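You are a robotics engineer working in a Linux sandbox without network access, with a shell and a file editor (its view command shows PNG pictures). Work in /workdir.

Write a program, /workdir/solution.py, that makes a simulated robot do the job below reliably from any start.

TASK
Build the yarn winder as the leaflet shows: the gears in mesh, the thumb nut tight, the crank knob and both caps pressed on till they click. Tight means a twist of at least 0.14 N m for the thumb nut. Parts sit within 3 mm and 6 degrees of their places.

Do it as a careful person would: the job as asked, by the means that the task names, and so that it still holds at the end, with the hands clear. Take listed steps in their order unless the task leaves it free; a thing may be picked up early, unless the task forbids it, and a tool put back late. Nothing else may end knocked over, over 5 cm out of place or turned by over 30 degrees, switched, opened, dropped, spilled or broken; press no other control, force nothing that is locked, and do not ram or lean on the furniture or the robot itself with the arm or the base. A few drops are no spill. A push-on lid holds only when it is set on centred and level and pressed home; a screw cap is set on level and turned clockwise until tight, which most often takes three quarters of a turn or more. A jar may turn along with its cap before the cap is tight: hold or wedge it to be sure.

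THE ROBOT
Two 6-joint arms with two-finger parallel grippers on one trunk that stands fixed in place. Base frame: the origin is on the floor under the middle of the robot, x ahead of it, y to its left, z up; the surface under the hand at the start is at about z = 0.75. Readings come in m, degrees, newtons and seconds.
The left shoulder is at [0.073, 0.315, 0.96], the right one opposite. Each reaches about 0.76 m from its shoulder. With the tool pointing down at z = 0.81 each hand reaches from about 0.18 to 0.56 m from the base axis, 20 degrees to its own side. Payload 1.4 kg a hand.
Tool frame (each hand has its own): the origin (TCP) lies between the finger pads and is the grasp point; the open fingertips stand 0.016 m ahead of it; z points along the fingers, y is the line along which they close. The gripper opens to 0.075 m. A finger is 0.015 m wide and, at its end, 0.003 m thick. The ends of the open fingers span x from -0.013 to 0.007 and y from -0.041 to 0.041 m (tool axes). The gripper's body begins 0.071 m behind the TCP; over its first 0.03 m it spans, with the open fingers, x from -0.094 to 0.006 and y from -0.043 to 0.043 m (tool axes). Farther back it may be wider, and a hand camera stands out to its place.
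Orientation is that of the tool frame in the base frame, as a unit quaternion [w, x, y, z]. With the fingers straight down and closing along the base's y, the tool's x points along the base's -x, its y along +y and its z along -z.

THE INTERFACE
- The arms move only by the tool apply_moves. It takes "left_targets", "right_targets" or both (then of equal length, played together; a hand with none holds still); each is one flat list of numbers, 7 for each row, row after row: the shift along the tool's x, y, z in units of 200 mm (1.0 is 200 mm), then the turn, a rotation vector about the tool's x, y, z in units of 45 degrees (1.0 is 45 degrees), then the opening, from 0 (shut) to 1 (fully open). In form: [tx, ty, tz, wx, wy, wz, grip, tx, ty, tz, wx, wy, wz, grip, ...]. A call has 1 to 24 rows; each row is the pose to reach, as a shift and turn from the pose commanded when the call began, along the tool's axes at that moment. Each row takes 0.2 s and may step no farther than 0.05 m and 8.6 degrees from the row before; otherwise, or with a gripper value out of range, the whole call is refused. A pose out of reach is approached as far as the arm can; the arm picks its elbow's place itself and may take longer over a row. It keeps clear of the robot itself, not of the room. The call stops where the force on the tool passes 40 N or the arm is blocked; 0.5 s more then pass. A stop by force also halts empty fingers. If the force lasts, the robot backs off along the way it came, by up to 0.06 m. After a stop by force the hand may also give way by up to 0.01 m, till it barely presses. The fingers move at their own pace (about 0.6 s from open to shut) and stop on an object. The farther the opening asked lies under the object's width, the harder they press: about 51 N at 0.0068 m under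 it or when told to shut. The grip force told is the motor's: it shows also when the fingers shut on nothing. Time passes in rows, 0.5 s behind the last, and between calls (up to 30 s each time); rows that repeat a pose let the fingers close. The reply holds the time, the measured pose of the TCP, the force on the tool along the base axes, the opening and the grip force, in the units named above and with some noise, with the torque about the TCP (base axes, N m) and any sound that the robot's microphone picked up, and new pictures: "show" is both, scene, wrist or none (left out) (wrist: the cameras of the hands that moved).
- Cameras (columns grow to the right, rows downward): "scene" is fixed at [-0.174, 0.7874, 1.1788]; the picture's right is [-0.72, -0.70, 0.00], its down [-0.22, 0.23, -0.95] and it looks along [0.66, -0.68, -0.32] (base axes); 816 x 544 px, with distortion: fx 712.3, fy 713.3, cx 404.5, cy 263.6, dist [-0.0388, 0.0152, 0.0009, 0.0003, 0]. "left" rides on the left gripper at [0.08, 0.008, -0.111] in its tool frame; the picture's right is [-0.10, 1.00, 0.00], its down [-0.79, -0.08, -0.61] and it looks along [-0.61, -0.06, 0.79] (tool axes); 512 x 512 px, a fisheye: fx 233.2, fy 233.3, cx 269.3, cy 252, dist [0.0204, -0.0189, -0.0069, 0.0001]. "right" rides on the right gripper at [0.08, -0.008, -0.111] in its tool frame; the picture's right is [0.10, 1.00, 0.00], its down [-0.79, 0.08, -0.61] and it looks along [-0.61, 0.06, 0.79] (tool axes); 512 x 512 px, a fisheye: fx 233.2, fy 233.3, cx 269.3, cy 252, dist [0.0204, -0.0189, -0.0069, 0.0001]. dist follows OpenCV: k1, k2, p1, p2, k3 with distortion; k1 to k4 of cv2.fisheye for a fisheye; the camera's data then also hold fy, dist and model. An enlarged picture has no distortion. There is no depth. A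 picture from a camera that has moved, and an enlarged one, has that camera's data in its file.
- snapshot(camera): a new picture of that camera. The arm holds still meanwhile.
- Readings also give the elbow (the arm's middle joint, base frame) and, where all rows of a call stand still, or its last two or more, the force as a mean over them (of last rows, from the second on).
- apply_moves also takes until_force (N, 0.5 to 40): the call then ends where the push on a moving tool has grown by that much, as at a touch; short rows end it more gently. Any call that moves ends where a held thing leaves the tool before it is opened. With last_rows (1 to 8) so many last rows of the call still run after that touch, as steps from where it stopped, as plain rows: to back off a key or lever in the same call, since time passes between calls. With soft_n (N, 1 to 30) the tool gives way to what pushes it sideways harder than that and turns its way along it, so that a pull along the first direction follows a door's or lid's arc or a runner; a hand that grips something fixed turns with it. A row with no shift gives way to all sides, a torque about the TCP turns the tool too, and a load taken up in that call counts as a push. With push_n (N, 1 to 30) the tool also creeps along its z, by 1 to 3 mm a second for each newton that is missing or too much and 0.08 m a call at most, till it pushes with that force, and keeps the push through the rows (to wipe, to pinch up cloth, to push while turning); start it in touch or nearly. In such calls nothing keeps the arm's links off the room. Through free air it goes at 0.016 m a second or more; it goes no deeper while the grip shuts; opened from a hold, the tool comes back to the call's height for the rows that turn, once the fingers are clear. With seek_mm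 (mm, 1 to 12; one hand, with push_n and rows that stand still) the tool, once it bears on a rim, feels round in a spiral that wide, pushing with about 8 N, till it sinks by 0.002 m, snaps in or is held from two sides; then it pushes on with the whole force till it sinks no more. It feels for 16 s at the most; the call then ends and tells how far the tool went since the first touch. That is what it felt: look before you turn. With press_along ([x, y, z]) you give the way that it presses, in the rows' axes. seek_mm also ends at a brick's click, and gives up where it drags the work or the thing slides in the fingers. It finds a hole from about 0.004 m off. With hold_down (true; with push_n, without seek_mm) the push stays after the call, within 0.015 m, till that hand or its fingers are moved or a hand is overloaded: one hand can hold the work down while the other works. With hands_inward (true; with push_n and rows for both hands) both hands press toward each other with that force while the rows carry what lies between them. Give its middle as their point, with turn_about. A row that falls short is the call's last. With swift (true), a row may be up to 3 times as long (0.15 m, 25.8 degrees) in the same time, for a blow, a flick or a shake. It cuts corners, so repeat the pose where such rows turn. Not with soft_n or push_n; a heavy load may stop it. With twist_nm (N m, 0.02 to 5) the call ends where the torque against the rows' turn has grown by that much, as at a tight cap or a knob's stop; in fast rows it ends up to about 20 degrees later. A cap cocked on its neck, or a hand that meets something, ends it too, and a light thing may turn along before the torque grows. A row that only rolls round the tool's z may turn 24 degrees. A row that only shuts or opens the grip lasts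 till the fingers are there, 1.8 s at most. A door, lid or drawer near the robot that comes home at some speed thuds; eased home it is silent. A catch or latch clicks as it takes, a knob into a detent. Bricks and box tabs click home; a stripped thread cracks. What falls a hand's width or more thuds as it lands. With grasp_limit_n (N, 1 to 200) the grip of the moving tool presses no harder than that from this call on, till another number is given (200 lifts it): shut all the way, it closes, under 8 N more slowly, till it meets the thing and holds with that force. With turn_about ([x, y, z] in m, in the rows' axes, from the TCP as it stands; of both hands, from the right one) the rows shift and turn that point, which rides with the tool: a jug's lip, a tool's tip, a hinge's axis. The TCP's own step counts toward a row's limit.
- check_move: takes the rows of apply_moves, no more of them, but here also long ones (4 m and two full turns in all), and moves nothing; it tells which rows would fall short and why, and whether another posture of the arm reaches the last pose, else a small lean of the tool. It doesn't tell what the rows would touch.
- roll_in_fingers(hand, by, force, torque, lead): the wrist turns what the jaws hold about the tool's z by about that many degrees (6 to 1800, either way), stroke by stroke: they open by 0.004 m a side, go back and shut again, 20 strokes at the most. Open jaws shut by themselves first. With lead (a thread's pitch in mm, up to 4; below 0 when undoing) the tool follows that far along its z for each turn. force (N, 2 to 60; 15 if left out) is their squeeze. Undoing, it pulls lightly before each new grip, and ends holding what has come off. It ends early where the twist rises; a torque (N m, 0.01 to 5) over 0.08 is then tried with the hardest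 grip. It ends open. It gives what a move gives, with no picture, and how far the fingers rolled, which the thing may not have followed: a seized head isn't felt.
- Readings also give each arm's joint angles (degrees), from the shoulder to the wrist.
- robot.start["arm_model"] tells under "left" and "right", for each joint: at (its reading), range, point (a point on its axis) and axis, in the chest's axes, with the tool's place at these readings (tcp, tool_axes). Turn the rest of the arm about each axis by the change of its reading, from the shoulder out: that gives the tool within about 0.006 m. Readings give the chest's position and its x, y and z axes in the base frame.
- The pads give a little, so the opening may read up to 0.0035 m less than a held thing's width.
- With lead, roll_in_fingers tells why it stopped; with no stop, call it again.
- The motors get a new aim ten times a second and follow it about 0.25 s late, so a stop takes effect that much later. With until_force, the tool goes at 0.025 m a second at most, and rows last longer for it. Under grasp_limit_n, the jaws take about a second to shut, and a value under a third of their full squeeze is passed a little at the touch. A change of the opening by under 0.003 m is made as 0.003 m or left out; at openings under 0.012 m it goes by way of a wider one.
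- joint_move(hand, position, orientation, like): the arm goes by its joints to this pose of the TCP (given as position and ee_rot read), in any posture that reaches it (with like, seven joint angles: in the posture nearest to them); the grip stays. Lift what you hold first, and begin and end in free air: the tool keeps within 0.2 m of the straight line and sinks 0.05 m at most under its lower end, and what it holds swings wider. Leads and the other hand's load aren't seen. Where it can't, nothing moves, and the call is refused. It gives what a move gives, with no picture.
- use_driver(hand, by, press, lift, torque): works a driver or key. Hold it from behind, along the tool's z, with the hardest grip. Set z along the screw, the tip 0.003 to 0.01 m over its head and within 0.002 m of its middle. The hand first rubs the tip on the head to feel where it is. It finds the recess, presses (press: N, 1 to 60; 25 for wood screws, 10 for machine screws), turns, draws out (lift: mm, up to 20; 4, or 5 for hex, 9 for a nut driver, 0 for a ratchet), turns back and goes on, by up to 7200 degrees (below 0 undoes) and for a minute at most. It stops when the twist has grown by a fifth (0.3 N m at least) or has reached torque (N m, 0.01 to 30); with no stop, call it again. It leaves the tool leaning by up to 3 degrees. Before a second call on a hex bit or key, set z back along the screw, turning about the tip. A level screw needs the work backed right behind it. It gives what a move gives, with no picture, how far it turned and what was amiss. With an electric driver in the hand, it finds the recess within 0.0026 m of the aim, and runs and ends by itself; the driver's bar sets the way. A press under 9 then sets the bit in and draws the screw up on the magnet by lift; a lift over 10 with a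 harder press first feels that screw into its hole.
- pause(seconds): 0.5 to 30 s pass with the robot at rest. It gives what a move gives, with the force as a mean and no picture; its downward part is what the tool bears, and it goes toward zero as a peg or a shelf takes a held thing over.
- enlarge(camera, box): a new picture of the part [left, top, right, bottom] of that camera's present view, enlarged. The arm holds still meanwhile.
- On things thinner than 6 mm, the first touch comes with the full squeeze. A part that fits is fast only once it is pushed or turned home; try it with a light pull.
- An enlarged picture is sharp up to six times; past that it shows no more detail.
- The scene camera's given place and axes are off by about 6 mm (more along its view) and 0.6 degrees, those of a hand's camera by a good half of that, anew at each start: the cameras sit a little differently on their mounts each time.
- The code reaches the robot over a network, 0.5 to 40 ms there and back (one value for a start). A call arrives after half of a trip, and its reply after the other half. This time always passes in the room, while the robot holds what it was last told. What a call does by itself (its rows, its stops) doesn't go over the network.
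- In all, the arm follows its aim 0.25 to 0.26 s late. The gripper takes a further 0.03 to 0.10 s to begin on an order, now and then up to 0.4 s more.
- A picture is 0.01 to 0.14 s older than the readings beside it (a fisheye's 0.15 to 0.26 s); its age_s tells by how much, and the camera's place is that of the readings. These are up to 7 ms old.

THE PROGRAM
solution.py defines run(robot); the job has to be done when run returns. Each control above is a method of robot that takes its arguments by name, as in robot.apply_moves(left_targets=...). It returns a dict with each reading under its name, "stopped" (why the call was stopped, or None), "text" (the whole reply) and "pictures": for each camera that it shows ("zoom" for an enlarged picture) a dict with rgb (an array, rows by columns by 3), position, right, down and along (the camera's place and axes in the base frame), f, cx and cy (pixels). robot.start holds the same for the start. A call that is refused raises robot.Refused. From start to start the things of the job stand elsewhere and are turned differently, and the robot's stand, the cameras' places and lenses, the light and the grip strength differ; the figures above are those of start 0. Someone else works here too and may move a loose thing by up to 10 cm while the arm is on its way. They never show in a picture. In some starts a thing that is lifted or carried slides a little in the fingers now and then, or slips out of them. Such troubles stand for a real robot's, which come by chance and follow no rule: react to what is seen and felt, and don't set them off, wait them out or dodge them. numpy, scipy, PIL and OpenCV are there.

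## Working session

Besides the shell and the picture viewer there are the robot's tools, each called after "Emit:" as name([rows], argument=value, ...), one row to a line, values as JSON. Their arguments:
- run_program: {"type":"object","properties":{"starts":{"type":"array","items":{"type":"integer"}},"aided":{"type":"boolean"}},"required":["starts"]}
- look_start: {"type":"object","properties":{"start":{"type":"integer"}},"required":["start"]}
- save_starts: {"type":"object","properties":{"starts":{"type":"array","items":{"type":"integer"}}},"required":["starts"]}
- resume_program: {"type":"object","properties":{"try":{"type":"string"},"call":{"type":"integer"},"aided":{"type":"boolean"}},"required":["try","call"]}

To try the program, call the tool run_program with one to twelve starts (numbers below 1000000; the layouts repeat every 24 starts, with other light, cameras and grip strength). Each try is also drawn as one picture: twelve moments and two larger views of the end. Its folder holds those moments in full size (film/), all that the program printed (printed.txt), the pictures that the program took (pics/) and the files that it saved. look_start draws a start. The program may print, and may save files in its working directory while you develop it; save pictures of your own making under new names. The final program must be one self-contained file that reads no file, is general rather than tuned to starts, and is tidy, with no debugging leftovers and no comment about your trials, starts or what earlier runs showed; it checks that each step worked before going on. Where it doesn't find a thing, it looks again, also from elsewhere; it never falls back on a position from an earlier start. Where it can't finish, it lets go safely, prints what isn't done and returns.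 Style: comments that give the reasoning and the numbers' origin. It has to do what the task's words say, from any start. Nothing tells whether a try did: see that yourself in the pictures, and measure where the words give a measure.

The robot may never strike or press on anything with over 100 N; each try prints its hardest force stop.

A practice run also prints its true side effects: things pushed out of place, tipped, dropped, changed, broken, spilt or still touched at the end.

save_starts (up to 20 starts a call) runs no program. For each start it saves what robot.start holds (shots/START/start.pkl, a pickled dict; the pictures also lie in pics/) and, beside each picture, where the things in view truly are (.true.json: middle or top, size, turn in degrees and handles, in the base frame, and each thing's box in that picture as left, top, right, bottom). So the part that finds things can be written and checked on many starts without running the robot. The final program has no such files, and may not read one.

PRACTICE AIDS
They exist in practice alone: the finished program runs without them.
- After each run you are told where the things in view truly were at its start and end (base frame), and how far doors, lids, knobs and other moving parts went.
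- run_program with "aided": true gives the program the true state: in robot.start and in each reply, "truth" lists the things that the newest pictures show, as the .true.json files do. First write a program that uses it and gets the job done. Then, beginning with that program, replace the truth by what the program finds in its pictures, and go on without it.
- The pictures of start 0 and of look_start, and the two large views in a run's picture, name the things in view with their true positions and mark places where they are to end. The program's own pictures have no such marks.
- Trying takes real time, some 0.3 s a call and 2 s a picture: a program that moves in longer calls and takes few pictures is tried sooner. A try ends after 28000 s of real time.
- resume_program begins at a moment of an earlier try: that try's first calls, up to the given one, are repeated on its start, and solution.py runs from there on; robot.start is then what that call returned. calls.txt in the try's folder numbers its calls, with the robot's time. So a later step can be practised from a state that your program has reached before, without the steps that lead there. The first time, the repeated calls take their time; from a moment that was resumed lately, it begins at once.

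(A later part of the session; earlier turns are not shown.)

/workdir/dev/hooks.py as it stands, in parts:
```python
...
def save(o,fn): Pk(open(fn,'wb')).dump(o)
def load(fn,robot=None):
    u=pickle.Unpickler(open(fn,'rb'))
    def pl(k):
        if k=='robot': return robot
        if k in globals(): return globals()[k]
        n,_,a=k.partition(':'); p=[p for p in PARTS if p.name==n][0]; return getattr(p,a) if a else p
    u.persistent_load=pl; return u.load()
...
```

Emit:
run_program(starts=[1200,2402,3603,4805,6010,7211,8413,9614,10815,12016])

```text
start 1200: the program ran to its end; ended at 1721 s after 857 calls; force stops 0; side effects: none; picture: runs/047_start1200/film.png
truly, at the start (base frame, m): yarn winder base middle [0.449, 0.098, 0.827], turned 152.0 degrees; large gear middle [0.529, 0.48, 0.77], turned 134.0 degrees; medium gear middle [0.443, 0.336, 0.767], turned -95.0 degrees; small gear middle [0.526, 0.311, 0.779], turned 89.0 degrees; yarn plate middle [0.467, -0.271, 0.766], turned -132.0 degrees; winding cone middle [0.616, -0.018, 0.768], turned -1.0 degrees; tall yarn guide middle [0.569, -0.184, 0.814], turned -90.0 degrees; short yarn guide middle [0.569, -0.244, 0.794], turned -90.0 degrees; thumb nut middle [0.424, 0.405, 0.765], turned 128.0 degrees; axle cap middle [0.424, 0.47, 0.764], turned -125.0 degrees; crank knob middle [0.352, 0.313, 0.768], turned -5.0 degrees; cone cap middle [0.408, -0.07, 0.763], turned -102.0 degrees; cone board middle [0.474, -0.175, 0.762], turned -90.0 degrees; gear board middle [0.453, 0.396, 0.754], turned -95.0 degrees
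truly, at the end (base frame, m): yarn winder base middle [0.449, 0.097, 0.827], turned 152.0 degrees; large gear middle [0.527, 0.055, 0.787], turned 131.0 degrees; medium gear middle [0.465, 0.089, 0.784], turned -76.0 degrees; small gear middle [0.429, 0.108, 0.796], turned 41.0 degrees; yarn plate middle [0.429, 0.108, 0.815], turned -80.0 degrees; winding cone middle [0.429, 0.108, 0.853], turned -6.0 degrees; tall yarn guide middle [0.368, 0.14, 0.81], turned -28.0 degrees; short yarn guide middle [0.326, 0.135, 0.79], turned -28.0 degrees; thumb nut middle [0.527, 0.055, 0.805], turned 56.0 degrees; axle cap middle [0.464, 0.088, 0.8], turned 129.0 degrees; crank knob middle [0.505, 0.079, 0.807], turned 82.0 degrees; cone cap middle [0.429, 0.108, 0.903], turned -132.0 degrees; gear board middle [0.453, 0.396, 0.754], turned -95.0 degrees; cone board middle [0.473, -0.175, 0.762], turned -90.0 degrees
The yarn winder is built.

start 2402: the program ran to its end; ended at 1905 s after 1013 calls; force stops 0; side effects: none; picture: runs/047_start2402/film.png
truly, at the start (base frame, m): yarn winder base middle [0.363, 0.124, 0.827], turned -158.0 degrees; large gear middle [0.471, 0.421, 0.77], turned -150.0 degrees; medium gear middle [0.291, 0.382, 0.767], turned -88.0 degrees; small gear middle [0.49, 0.28, 0.779], turned -90.0 degrees; yarn plate middle [0.377, -0.259, 0.766], turned -49.0 degrees; winding cone middle [0.477, -0.167, 0.8], turned -168.0 degrees; tall yarn guide middle [0.477, -0.217, 0.814], turned -97.0 degrees; short yarn guide middle [0.47, -0.276, 0.794], turned -97.0 degrees; thumb nut middle [0.312, 0.461, 0.757], turned 104.0 degrees; axle cap middle [0.349, 0.389, 0.764], turned -80.0 degrees; crank knob middle [0.39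, 0.281, 0.768], turned -152.0 degrees; cone cap middle [0.273, -0.145, 0.764], turned 84.0 degrees; gear board middle [0.405, 0.345, 0.754], turned -90.0 degrees; cone board middle [0.384, -0.195, 0.762], turned -97.0 degrees; yarn winder leaflet middle [0.662, -0.018, 0.883], turned -88.0 degrees
truly, at the end (base frame, m): yarn winder base middle [0.363, 0.124, 0.827], turned -158.0 degrees; large gear middle [0.444, 0.157, 0.787], turned 60.0 degrees; medium gear middle [0.379, 0.13, 0.784], turned -126.0 degrees; small gear middle [0.341, 0.116, 0.796], turned -141.0 degrees; yarn plate middle [0.341, 0.116, 0.815], turned -21.0 degrees; winding cone middle [0.342, 0.116, 0.853], turned -96.0 degrees; tall yarn guide middle [0.276, 0.089, 0.81], turned -158.0 degrees; short yarn guide middle [0.254, 0.054, 0.79], turned 22.0 degrees; thumb nut middle [0.445, 0.157, 0.805], turned -7.0 degrees; axle cap middle [0.379, 0.131, 0.8], turned -135.0 degrees; crank knob middle [0.461, 0.186, 0.807], turned -142.0 degrees; cone cap middle [0.341, 0.116, 0.903], turned 90.0 degrees; gear board middle [0.405, 0.345, 0.754], turned -90.0 degrees; cone board middle [0.383, -0.195, 0.762], turned -97.0 degrees
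While fitting the small gear: the small gear is not where it was.
The yarn winder is built.

start 3603: the program ran to its end; ended at 1572 s after 804 calls; force stops 0; side effects: none; picture: runs/047_start3603/film.png
truly, at the start (base frame, m): yarn winder base middle [0.506, -0.036, 0.827], turned -53.0 degrees; large gear middle [0.567, 0.285, 0.77], turned -90.0 degrees; medium gear middle [0.493, 0.164, 0.767], turned -87.0 degrees; small gear middle [0.427, 0.173, 0.779], turned 89.0 degrees; yarn plate middle [0.439, -0.412, 0.766], turned 43.0 degrees; winding cone middle [0.592, -0.26, 0.8], turned -36.0 degrees; tall yarn guide middle [0.602, -0.326, 0.814], turned -90.0 degrees; short yarn guide middle [0.602, -0.386, 0.794], turned -90.0 degrees; thumb nut middle [0.419, 0.336, 0.765], turned 3.0 degrees; axle cap middle [0.439, 0.284, 0.764], turned -9.0 degrees; crank knob middle [0.393, 0.286, 0.768], turned 40.0 degrees; cone cap middle [0.55, -0.323, 0.764], turned -158.0 degrees; gear board middle [0.505, 0.245, 0.754], turned -90.0 degrees; cone board middle [0.507, -0.316, 0.762], turned -90.0 degrees
truly, at the end (base frame, m): yarn winder base middle [0.503, -0.037, 0.827], turned -53.0 degrees; large gear middle [0.451, 0.034, 0.787], turned 165.0 degrees; medium gear middle [0.493, -0.023, 0.784], turned 67.0 degrees; small gear middle [0.517, -0.055, 0.796], turned 66.0 degrees; yarn plate middle [0.517, -0.055, 0.815], turned 66.0 degrees; winding cone middle [0.517, -0.055, 0.853], turned -16.0 degrees; tall yarn guide middle [0.558, -0.11, 0.81], turned -53.0 degrees; short yarn guide middle [0.599, -0.124, 0.79], turned -53.0 degrees; thumb nut middle [0.451, 0.034, 0.805], turned -112.0 degrees; axle cap middle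 [0.493, -0.023, 0.8], turned 92.0 degrees; crank knob middle [0.419, 0.043, 0.807], turned -159.0 degrees; cone cap middle [0.517, -0.055, 0.903], turned -133.0 degrees; cone board middle [0.505, -0.315, 0.762], turned -90.0 degrees; gear board middle [0.505, 0.245, 0.754], turned -90.0 degrees
The yarn winder is built.

start 4805: the program ran to its end; ended at 1607 s after 835 calls; force stops 0; side effects: none; picture: runs/047_start4805/film.png
truly, at the start (base frame, m): yarn winder base middle [0.419, 0.144, 0.827], turned -1.0 degrees; large gear middle [0.543, 0.45, 0.77], turned 56.0 degrees; medium gear middle [0.342, 0.381, 0.767], turned 127.0 degrees; small gear middle [0.399, 0.242, 0.771], turned 45.0 degrees; yarn plate middle [0.349, -0.265, 0.766], turned -41.0 degrees; winding cone middle [0.548, -0.141, 0.8], turned 124.0 degrees; tall yarn guide middle [0.536, -0.221, 0.814], turned -95.0 degrees; short yarn guide middle [0.53, -0.281, 0.794], turned -95.0 degrees; thumb nut middle [0.37, 0.501, 0.762], turned 37.0 degrees; axle cap middle [0.416, 0.523, 0.756], turned 133.0 degrees; crank knob middle [0.351, 0.315, 0.768], turned 180.0 degrees; cone cap middle [0.342, -0.125, 0.764], turned 158.0 degrees; gear board middle [0.455, 0.395, 0.754], turned -90.0 degrees; cone board middle [0.442, -0.203, 0.762], turned -95.0 degrees
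truly, at the end (base frame, m): yarn winder base middle [0.417, 0.146, 0.827], turned -2.0 degrees; large gear middle [0.329, 0.148, 0.787], turned 143.0 degrees; medium gear middle [0.4, 0.146, 0.784], turned -2.0 degrees; small gear middle [0.44, 0.145, 0.796], turned -102.0 degrees; yarn plate middle [0.44, 0.145, 0.815], turned -42.0 degrees; winding cone middle [0.44, 0.145, 0.853], turned 163.0 degrees; tall yarn guide middle [0.509, 0.143, 0.81], turned -1.0 degrees; short yarn guide middle [0.545, 0.167, 0.79], turned 178.0 degrees; thumb nut middle [0.329, 0.149, 0.805], turned -57.0 degrees; axle cap middle [0.399, 0.147, 0.8], turned -45.0 degrees; crank knob middle [0.303, 0.168, 0.807], turned 93.0 degrees; cone cap middle [0.44, 0.145, 0.903], turned -153.0 degrees; gear board middle [0.455, 0.395, 0.754], turned -90.0 degrees; cone board middle [0.439, -0.202, 0.762], turned -95.0 degrees
The yarn winder is built.

start 6010: the program ran to its end; ended at 2043 s after 1013 calls; force stops 0; side effects: none; picture: runs/047_start6010/film.png
truly, at the start (base frame, m): yarn winder base middle [0.517, -0.051, 0.827], turned -164.0 degrees; large gear middle [0.556, 0.339, 0.77], turned 166.0 degrees; medium gear middle [0.544, 0.124, 0.763], turned 145.0 degrees; small gear middle [0.463, 0.103, 0.771], turned -156.0 degrees; yarn plate middle [0.407, -0.372, 0.766], turned -176.0 degrees; winding cone middle [0.572, -0.242, 0.8], turned -16.0 degrees; tall yarn guide middle [0.607, -0.318, 0.814], turned -73.0 degrees; short yarn guide middle [0.624, -0.375, 0.794], turned -73.0 degrees; thumb nut middle [0.431, 0.301, 0.765], turned -71.0 degrees; axle cap middle [0.441, 0.361, 0.759], turned -173.0 degrees; crank knob middle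 [0.399, 0.188, 0.779], turned 91.0 degrees; cone cap middle [0.432, -0.257, 0.764], turned 179.0 degrees; cone board middle [0.513, -0.336, 0.762], turned -73.0 degrees; gear board middle [0.478, 0.245, 0.754], turned -89.0 degrees
truly, at the end (base frame, m): yarn winder base middle [0.516, -0.042, 0.827], turned -170.0 degrees; large gear middle [0.603, -0.026, 0.787], turned 170.0 degrees; medium gear middle [0.533, -0.038, 0.784], turned 126.0 degrees; small gear middle [0.493, -0.046, 0.796], turned -163.0 degrees; yarn plate middle [0.494, -0.046, 0.815], turned -163.0 degrees; winding cone middle [0.494, -0.046, 0.853], turned 6.0 degrees; tall yarn guide middle [0.426, -0.058, 0.81], turned 10.0 degrees; short yarn guide middle [0.396, -0.089, 0.79], turned 10.0 degrees; thumb nut middle [0.603, -0.026, 0.805], turned -110.0 degrees; crank knob middle [0.571, -0.02, 0.807], turned 69.0 degrees; cone cap middle [0.493, -0.046, 0.903], turned -163.0 degrees; cone board middle [0.51, -0.335, 0.762], turned -73.0 degrees; gear board middle [0.478, 0.245, 0.754], turned -89.0 degrees
While fitting the tall yarn guide: the tall yarn guide sticks on its way down.
The yarn winder is built.

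start 7211: the program ran to its end; ended at 1760 s after 959 calls; force stops 0; side effects: none; picture: runs/047_start7211/film.png
truly, at the start (base frame, m): yarn winder base middle [0.318, 0.133, 0.827], turned -171.0 degrees; large gear middle [0.417, 0.435, 0.77], turned -90.0 degrees; medium gear middle [0.241, 0.394, 0.767], turned 170.0 degrees; small gear middle [0.438, 0.312, 0.779], turned -123.0 degrees; yarn plate middle [0.28, -0.229, 0.766], turned -170.0 degrees; winding cone middle [0.461, -0.045, 0.768], turned -178.0 degrees; tall yarn guide middle [0.467, -0.206, 0.814], turned -93.0 degrees; short yarn guide middle [0.465, -0.266, 0.794], turned -93.0 degrees; thumb nut middle [0.27, 0.474, 0.765], turned 81.0 degrees; axle cap middle [0.318, 0.524, 0.756], turned -111.0 degrees; crank knob middle [0.303, 0.301, 0.768], turned 76.0 degrees; cone cap middle [0.387, -0.208, 0.764], turned -101.0 degrees; gear board middle [0.355, 0.395, 0.754], turned -90.0 degrees; cone board middle [0.373, -0.192, 0.762], turned -93.0 degrees; yarn winder leaflet middle [0.614, 0.146, 0.883], turned -90.0 degrees
truly, at the end (base frame, m): yarn winder base middle [0.357, 0.139, 0.827], turned -164.0 degrees; large gear middle [0.441, 0.164, 0.787], turned -8.0 degrees; medium gear middle [0.373, 0.144, 0.784], turned 160.0 degrees; small gear middle [0.334, 0.133, 0.796], turned 57.0 degrees; yarn plate middle [0.334, 0.133, 0.815], turned 58.0 degrees; winding cone middle [0.334, 0.133, 0.853], turned -57.0 degrees; tall yarn guide middle [0.268, 0.114, 0.81], turned -164.0 degrees; short yarn guide middle [0.242, 0.08, 0.79], turned 16.0 degrees; thumb nut middle [0.441, 0.163, 0.805], turned 16.0 degrees; crank knob middle [0.474, 0.159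, 0.807], turned 164.0 degrees; cone cap middle [0.334, 0.133, 0.903], turned -115.0 degrees; gear board middle [0.355, 0.395, 0.754], turned -90.0 degrees; cone board middle [0.372, -0.192, 0.762], turned -93.0 degrees
The yarn winder is built.

start 8413: the program ran to its end; ended at 1607 s after 793 calls; force stops 0; side effects: none; picture: runs/047_start8413/film.png
truly, at the start (base frame, m): yarn winder base middle [0.461, -0.05, 0.827], turned -107.0 degrees; large gear middle [0.527, 0.301, 0.77], turned -117.0 degrees; medium gear middle [0.503, 0.195, 0.767], turned -91.0 degrees; small gear middle [0.581, 0.163, 0.779], turned 143.0 degrees; yarn plate middle [0.361, -0.39, 0.763], turned -166.0 degrees; winding cone middle [0.684, -0.216, 0.768], turned -128.0 degrees; tall yarn guide middle [0.6, -0.335, 0.814], turned -90.0 degrees; short yarn guide middle [0.6, -0.395, 0.794], turned -90.0 degrees; thumb nut middle [0.414, 0.303, 0.765], turned 146.0 degrees; axle cap middle [0.43, 0.262, 0.764], turned 89.0 degrees; crank knob middle [0.428, 0.202, 0.779], turned 89.0 degrees; cone cap middle [0.483, -0.287, 0.764], turned 85.0 degrees; gear board middle [0.51, 0.255, 0.754], turned -91.0 degrees; cone board middle [0.505, -0.325, 0.762], turned -90.0 degrees
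truly, at the end (base frame, m): yarn winder base middle [0.459, -0.049, 0.827], turned -108.0 degrees; large gear middle [0.485, 0.035, 0.787], turned 117.0 degrees; medium gear middle [0.464, -0.032, 0.784], turned 73.0 degrees; small gear middle [0.452, -0.071, 0.796], turned -125.0 degrees; yarn plate middle [0.451, -0.071, 0.815], turned -5.0 degrees; winding cone middle [0.451, -0.071, 0.853], turned -51.0 degrees; tall yarn guide middle [0.431, -0.136, 0.81], turned -107.0 degrees; short yarn guide middle [0.444, -0.177, 0.79], turned -108.0 degrees; thumb nut middle [0.485, 0.035, 0.805], turned 130.0 degrees; axle cap middle [0.464, -0.032, 0.8], turned -164.0 degrees; crank knob middle [0.471, 0.064, 0.807], turned 53.0 degrees; cone cap middle [0.452, -0.071, 0.903], turned 108.0 degrees; cone board middle [0.503, -0.324, 0.762], turned -90.0 degrees; gear board middle [0.51, 0.255, 0.754], turned -91.0 degrees
The yarn winder is built.

start 9614: the program ran to its end; ended at 1672 s after 830 calls; force stops 0; side effects: none; picture: runs/047_start9614/film.png
truly, at the start (base frame, m): yarn winder base middle [0.489, 0.036, 0.827], turned 153.0 degrees; large gear middle [0.591, 0.424, 0.77], turned 94.0 degrees; medium gear middle [0.566, 0.223, 0.763], turned -141.0 degrees; small gear middle [0.57, 0.303, 0.779], turned 75.0 degrees; yarn plate middle [0.399, -0.189, 0.766], turned -155.0 degrees; winding cone middle [0.481, -0.096, 0.768], turned 14.0 degrees; tall yarn guide middle [0.596, -0.243, 0.814], turned -86.0 degrees; short yarn guide middle [0.6, -0.303, 0.794], turned -86.0 degrees; thumb nut middle [0.446, 0.393, 0.765], turned 141.0 degrees; axle cap middle [0.433, 0.331, 0.764], turned -68.0 degrees; crank knob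 middle [0.435, 0.224, 0.76], turned -179.0 degrees; cone cap middle [0.546, -0.298, 0.764], turned 141.0 degrees; gear board middle [0.505, 0.345, 0.754], turned -90.0 degrees; cone board middle [0.501, -0.239, 0.762], turned -86.0 degrees
truly, at the end (base frame, m): yarn winder base middle [0.488, 0.036, 0.827], turned 153.0 degrees; large gear middle [0.567, -0.004, 0.787], turned 115.0 degrees; medium gear middle [0.503, 0.028, 0.784], turned -19.0 degrees; small gear middle [0.467, 0.047, 0.796], turned 59.0 degrees; yarn plate middle [0.467, 0.047, 0.815], turned -121.0 degrees; winding cone middle [0.467, 0.047, 0.853], turned 119.0 degrees; tall yarn guide middle [0.406, 0.078, 0.81], turned -27.0 degrees; short yarn guide middle [0.363, 0.072, 0.79], turned -27.0 degrees; thumb nut middle [0.566, -0.004, 0.805], turned 93.0 degrees; axle cap middle [0.504, 0.028, 0.8], turned -77.0 degrees; crank knob middle [0.553, 0.026, 0.807], turned 128.0 degrees; cone cap middle [0.467, 0.047, 0.903], turned -159.0 degrees; gear board middle [0.505, 0.345, 0.754], turned -90.0 degrees; cone board middle [0.5, -0.239, 0.762], turned -86.0 degrees
The yarn winder is built.

start 10815: the program ran to its end; ended at 2489 s after 1224 calls; force stops 0; side effects: none; picture: runs/047_start10815/film.png
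truly, at the start (base frame, m): yarn winder base middle [0.488, 0.11, 0.827], turned -89.0 degrees; large gear middle [0.521, 0.524, 0.768], turned 100.0 degrees; medium gear middle [0.367, 0.248, 0.759], turned 54.0 degrees; small gear middle [0.437, 0.325, 0.779], turned 24.0 degrees; yarn plate middle [0.351, -0.253, 0.765], turned -164.0 degrees; winding cone middle [0.551, -0.12, 0.8], turned -96.0 degrees; tall yarn guide middle [0.579, -0.193, 0.814], turned -96.0 degrees; short yarn guide middle [0.573, -0.253, 0.794], turned -96.0 degrees; thumb nut middle [0.357, 0.513, 0.762], turned -128.0 degrees; axle cap middle [0.404, 0.372, 0.764], turned -15.0 degrees; crank knob middle [0.351, 0.352, 0.779], turned 90.0 degrees; cone cap middle [0.348, -0.027, 0.756], turned -47.0 degrees; gear board middle [0.432, 0.407, 0.754], turned -90.0 degrees; cone board middle [0.485, -0.174, 0.762], turned -96.0 degrees; yarn winder leaflet middle [0.725, 0.195, 0.883], turned -89.0 degrees
truly, at the end (base frame, m): yarn winder base middle [0.484, 0.112, 0.827], turned -88.0 degrees; large gear middle [0.48, 0.2, 0.787], turned 83.0 degrees; medium gear middle [0.483, 0.129, 0.784], turned 103.0 degrees; small gear middle [0.485, 0.089, 0.796], turned 54.0 degrees; yarn plate middle [0.485, 0.089, 0.815], turned -126.0 degrees; winding cone middle [0.485, 0.089, 0.853], turned -69.0 degrees; tall yarn guide middle [0.487, 0.02, 0.81], turned -88.0 degrees; short yarn guide middle [0.514, -0.014, 0.79], turned -88.0 degrees; thumb nut middle [0.48, 0.2, 0.805], turned 122.0 degrees; axle cap middle [0.483, 0.129, 0.8], turned 9.0 degrees; crank knob middle [0.484, 0.233, 0.807], turned 133.0 degrees; cone cap middle [0.485, 0.089, 0.903], turned -28.0 degrees; gear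 board middle [0.432, 0.407, 0.754], turned -90.0 degrees; cone board middle [0.484, -0.174, 0.762], turned -96.0 degrees
While fitting the large gear: the large gear has slipped out.
While fitting the large gear: the large gear is not where it was.
The yarn winder is built.

start 12016: the program ran to its end; ended at 2285 s after 1122 calls; force stops 0; side effects: none; picture: runs/047_start12016/film.png
truly, at the start (base frame, m): yarn winder base middle [0.469, -0.063, 0.827], turned 147.0 degrees; large gear middle [0.608, 0.36, 0.768], turned -91.0 degrees; medium gear middle [0.572, 0.166, 0.767], turned 134.0 degrees; small gear middle [0.396, 0.132, 0.771], turned 37.0 degrees; yarn plate middle [0.487, -0.428, 0.765], turned -129.0 degrees; winding cone middle [0.566, -0.243, 0.8], turned 17.0 degrees; tall yarn guide middle [0.584, -0.339, 0.814], turned -95.0 degrees; short yarn guide middle [0.579, -0.399, 0.794], turned -95.0 degrees; thumb nut middle [0.486, 0.349, 0.765], turned -136.0 degrees; axle cap middle [0.492, 0.256, 0.764], turned -30.0 degrees; crank knob middle [0.481, 0.178, 0.768], turned 79.0 degrees; cone cap middle [0.458, -0.283, 0.764], turned -26.0 degrees; gear board middle [0.501, 0.257, 0.754], turned -96.0 degrees; cone board middle [0.49, -0.322, 0.762], turned -95.0 degrees
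truly, at the end (base frame, m): yarn winder base middle [0.462, -0.062, 0.827], turned 146.0 degrees; large gear middle [0.535, -0.112, 0.787], turned -149.0 degrees; medium gear middle [0.477, -0.072, 0.784], turned 124.0 degrees; small gear middle [0.443, -0.049, 0.796], turned 141.0 degrees; yarn plate middle [0.443, -0.048, 0.815], turned 81.0 degrees; winding cone middle [0.443, -0.048, 0.853], turned 40.0 degrees; tall yarn guide middle [0.386, -0.01, 0.81], turned -34.0 degrees; short yarn guide middle [0.343, -0.011, 0.79], turned -34.0 degrees; thumb nut middle [0.535, -0.111, 0.805], turned 175.0 degrees; axle cap middle [0.477, -0.072, 0.8], turned -34.0 degrees; crank knob middle [0.506, -0.128, 0.807], turned 177.0 degrees; cone cap middle [0.443, -0.049, 0.903], turned 0.0 degrees; cone board middle [0.489, -0.322, 0.762], turned -95.0 degrees; gear board middle [0.501, 0.257, 0.754], turned -96.0 degrees
While fitting the small gear: the small gear is not where it was.
While fitting the axle cap: no clear way for the left arm.
While withdrawing the left hand: no clear way for the left arm.
The yarn winder is built.
```

```bash
cd /workdir && cmp solution.py bak/final_b.py && echo same; python3 - <<'E'
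from PIL import Image
import glob
M=Image.new('RGB',(1600,800))
for row,n in enumerate((6010,7211)):
    fs=sorted(glob.glob(f'runs/047_start{n}/pics/*zoom.png'),key=lambda f:int(f.split('/')[-1].split('_')[0]))[-4:]
    print([f.split('/')[-1] for f in fs])
    for i,f in enumerate(fs): M.paste(Image.open(f).convert('RGB').resize((400,400)),(i*400,row*400))
M.save('m0.png')
E
for n in 6010 7211; do ls runs/047_start$n; head -3 runs/047_start$n/calls.txt | cut -c1-200; done; grep -il 'snap' runs/047_start6010/*.txt
```

```text
same
['1075_zoom.png', '1076_zoom.png', '1079_zoom.png', '1080_zoom.png']
['1018_zoom.png', '1019_zoom.png', '1022_zoom.png', '1023_zoom.png']
calls.txt
film
film.png
pics
printed.txt
solution.py
1 2.2 s apply_moves
2 4.3 s apply_moves
3 7.0 s apply_moves
calls.txt
film
film.png
pics
printed.txt
solution.py
1 2.2 s apply_moves
2 4.3 s apply_moves
3 7.0 s apply_moves
runs/047_start6010/calls.txt
```

View /workdir/m0.png

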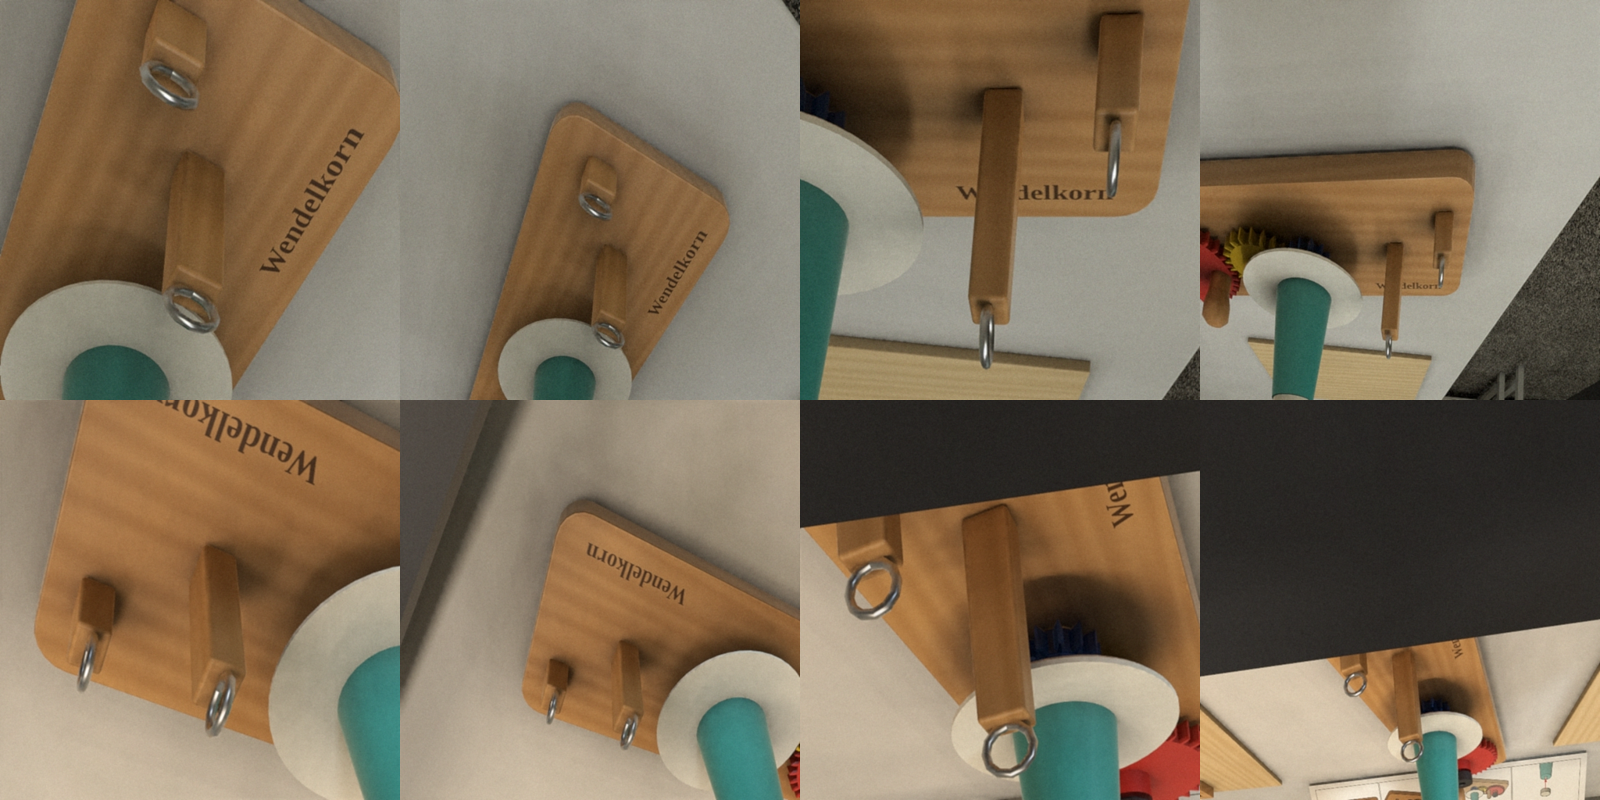

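```bash
cd /workdir && for r in runs/047_start*; do echo "${r#runs/047_}: $(grep -v -E '^[0-9]+ [0-9.]+ s [a-z_]+$' $r/calls.txt | cut -c1-70 | tr '\n' ';')"; done; python3 - <<'E'
from PIL import Image,ImageDraw
import glob,re
M=Image.new('RGB',(1600,800))
for row,n in enumerate((6010,7211)):
    fs=sorted(glob.glob(f'runs/047_start{n}/pics/*zoom.png'),key=lambda f:int(f.split('/')[-1].split('_')[0]))
    snaps=[int(l.split()[0]) for l in open(f'runs/047_start{n}/calls.txt') if 'snap' in l.replace('snapshot','')]
    calls=[int(l.split()[0]) for l in open(f'runs/047_start{n}/calls.txt') if 'enlarge' in l]
    print(n,snaps,len(fs),len(calls))
    k=next(i for i,c in enumerate(calls) if c>snaps[0]); k2=next(i for i,c in enumerate(calls) if c>snaps[1])
    for i,j in enumerate((k,k+2,k2+1,k2+3)):
        im=Image.open(fs[j]).convert('RGB').resize((400,400)); ImageDraw.Draw(im).text((4,4),f'{n} call {calls[j]}',fill='red'); M.paste(im,(i*400,row*400))
M.save('m0.png')
E
```

```text
start10815: 
start1200: 
start12016: 
start2402: 
start3603: 
start4805: 
start6010: 
start7211: 
start8413: 
start9614: 
6010 [] 209 209Traceback (most recent call last):
  File "<stdin>", line 9, in <module>
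  File "<stdin>", line 9, in <genexpr>
IndexError: list index out of range
```

View /workdir/m0.png

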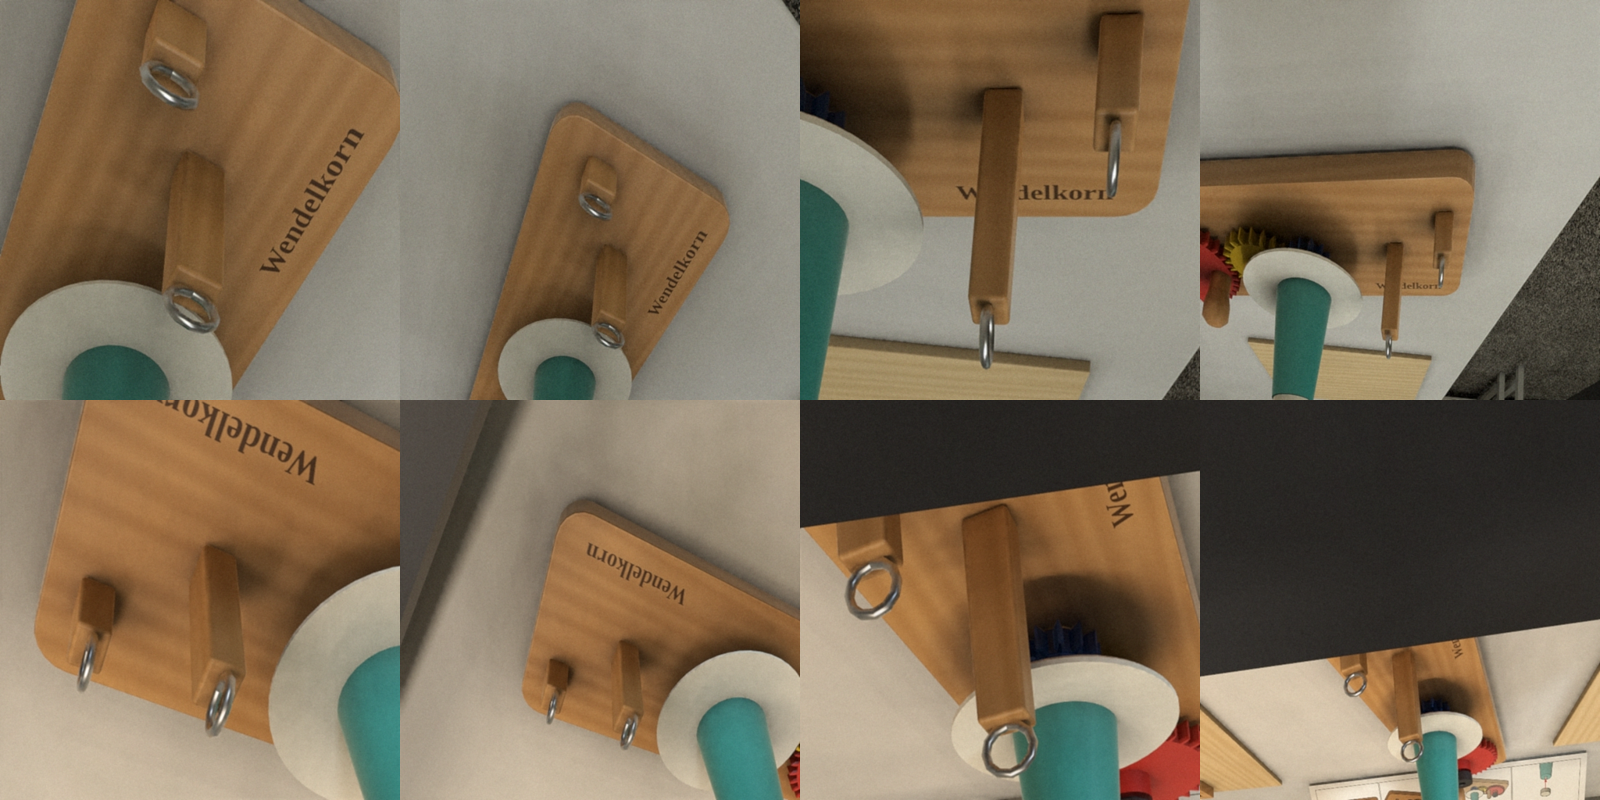

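```bash
cd /workdir && python3 - <<'E'
from PIL import Image,ImageDraw
import glob,json,numpy as np
caps={6010:(.533,-.038,.80),7211:(.334,.127,.80)}
M=Image.new('RGB',(1500,600))
for row,n in enumerate((6010,7211)):
    fs=sorted(glob.glob(f'runs/047_start{n}/pics/*zoom.png'),key=lambda f:int(f.split('/')[-1].split('_')[0]))
    good=[]
    for k,f in enumerate(fs):
        if not .55<k/len(fs)<.82: continue
        d=json.load(open(f[:-3]+'json')); v=np.array(caps[n])-d['position']
        X=np.array([v@d['right'],v@d['down'],v@d['along']]); u=X[:2]/X[2]*d['f']+[d['cx'],d['cy']]
        if X[2]>0 and abs(u-256).max()<200: good.append(f)
    print(n,len(good))
    for i,j in enumerate(np.linspace(0,len(good)-1,5).astype(int)):
        im=Image.open(good[j]).convert('RGB').resize((300,300)); ImageDraw.Draw(im).text((4,4),f"{n} {good[j].split('/')[-1]}",fill='red'); M.paste(im,(i*300,row*300))
M.save('m1.png')
E
```

```text
6010 39
7211 32
```

View /workdir/m1.png

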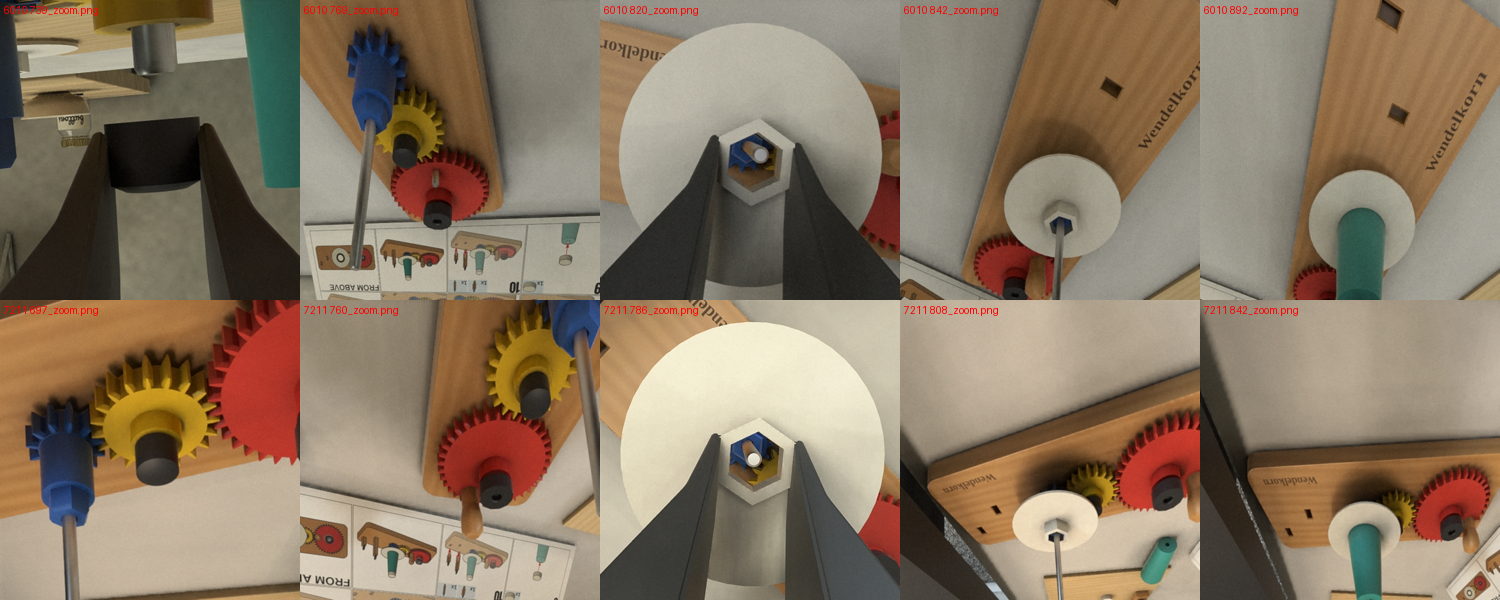

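```bash
cd /workdir; python3 -c "print([n%24 for n in (24018,48019,72020,96021,120004,144022,168017,192009,216007,240023)])"
```

```text
[18, 19, 20, 21, 4, 22, 17, 9, 7, 23]
```

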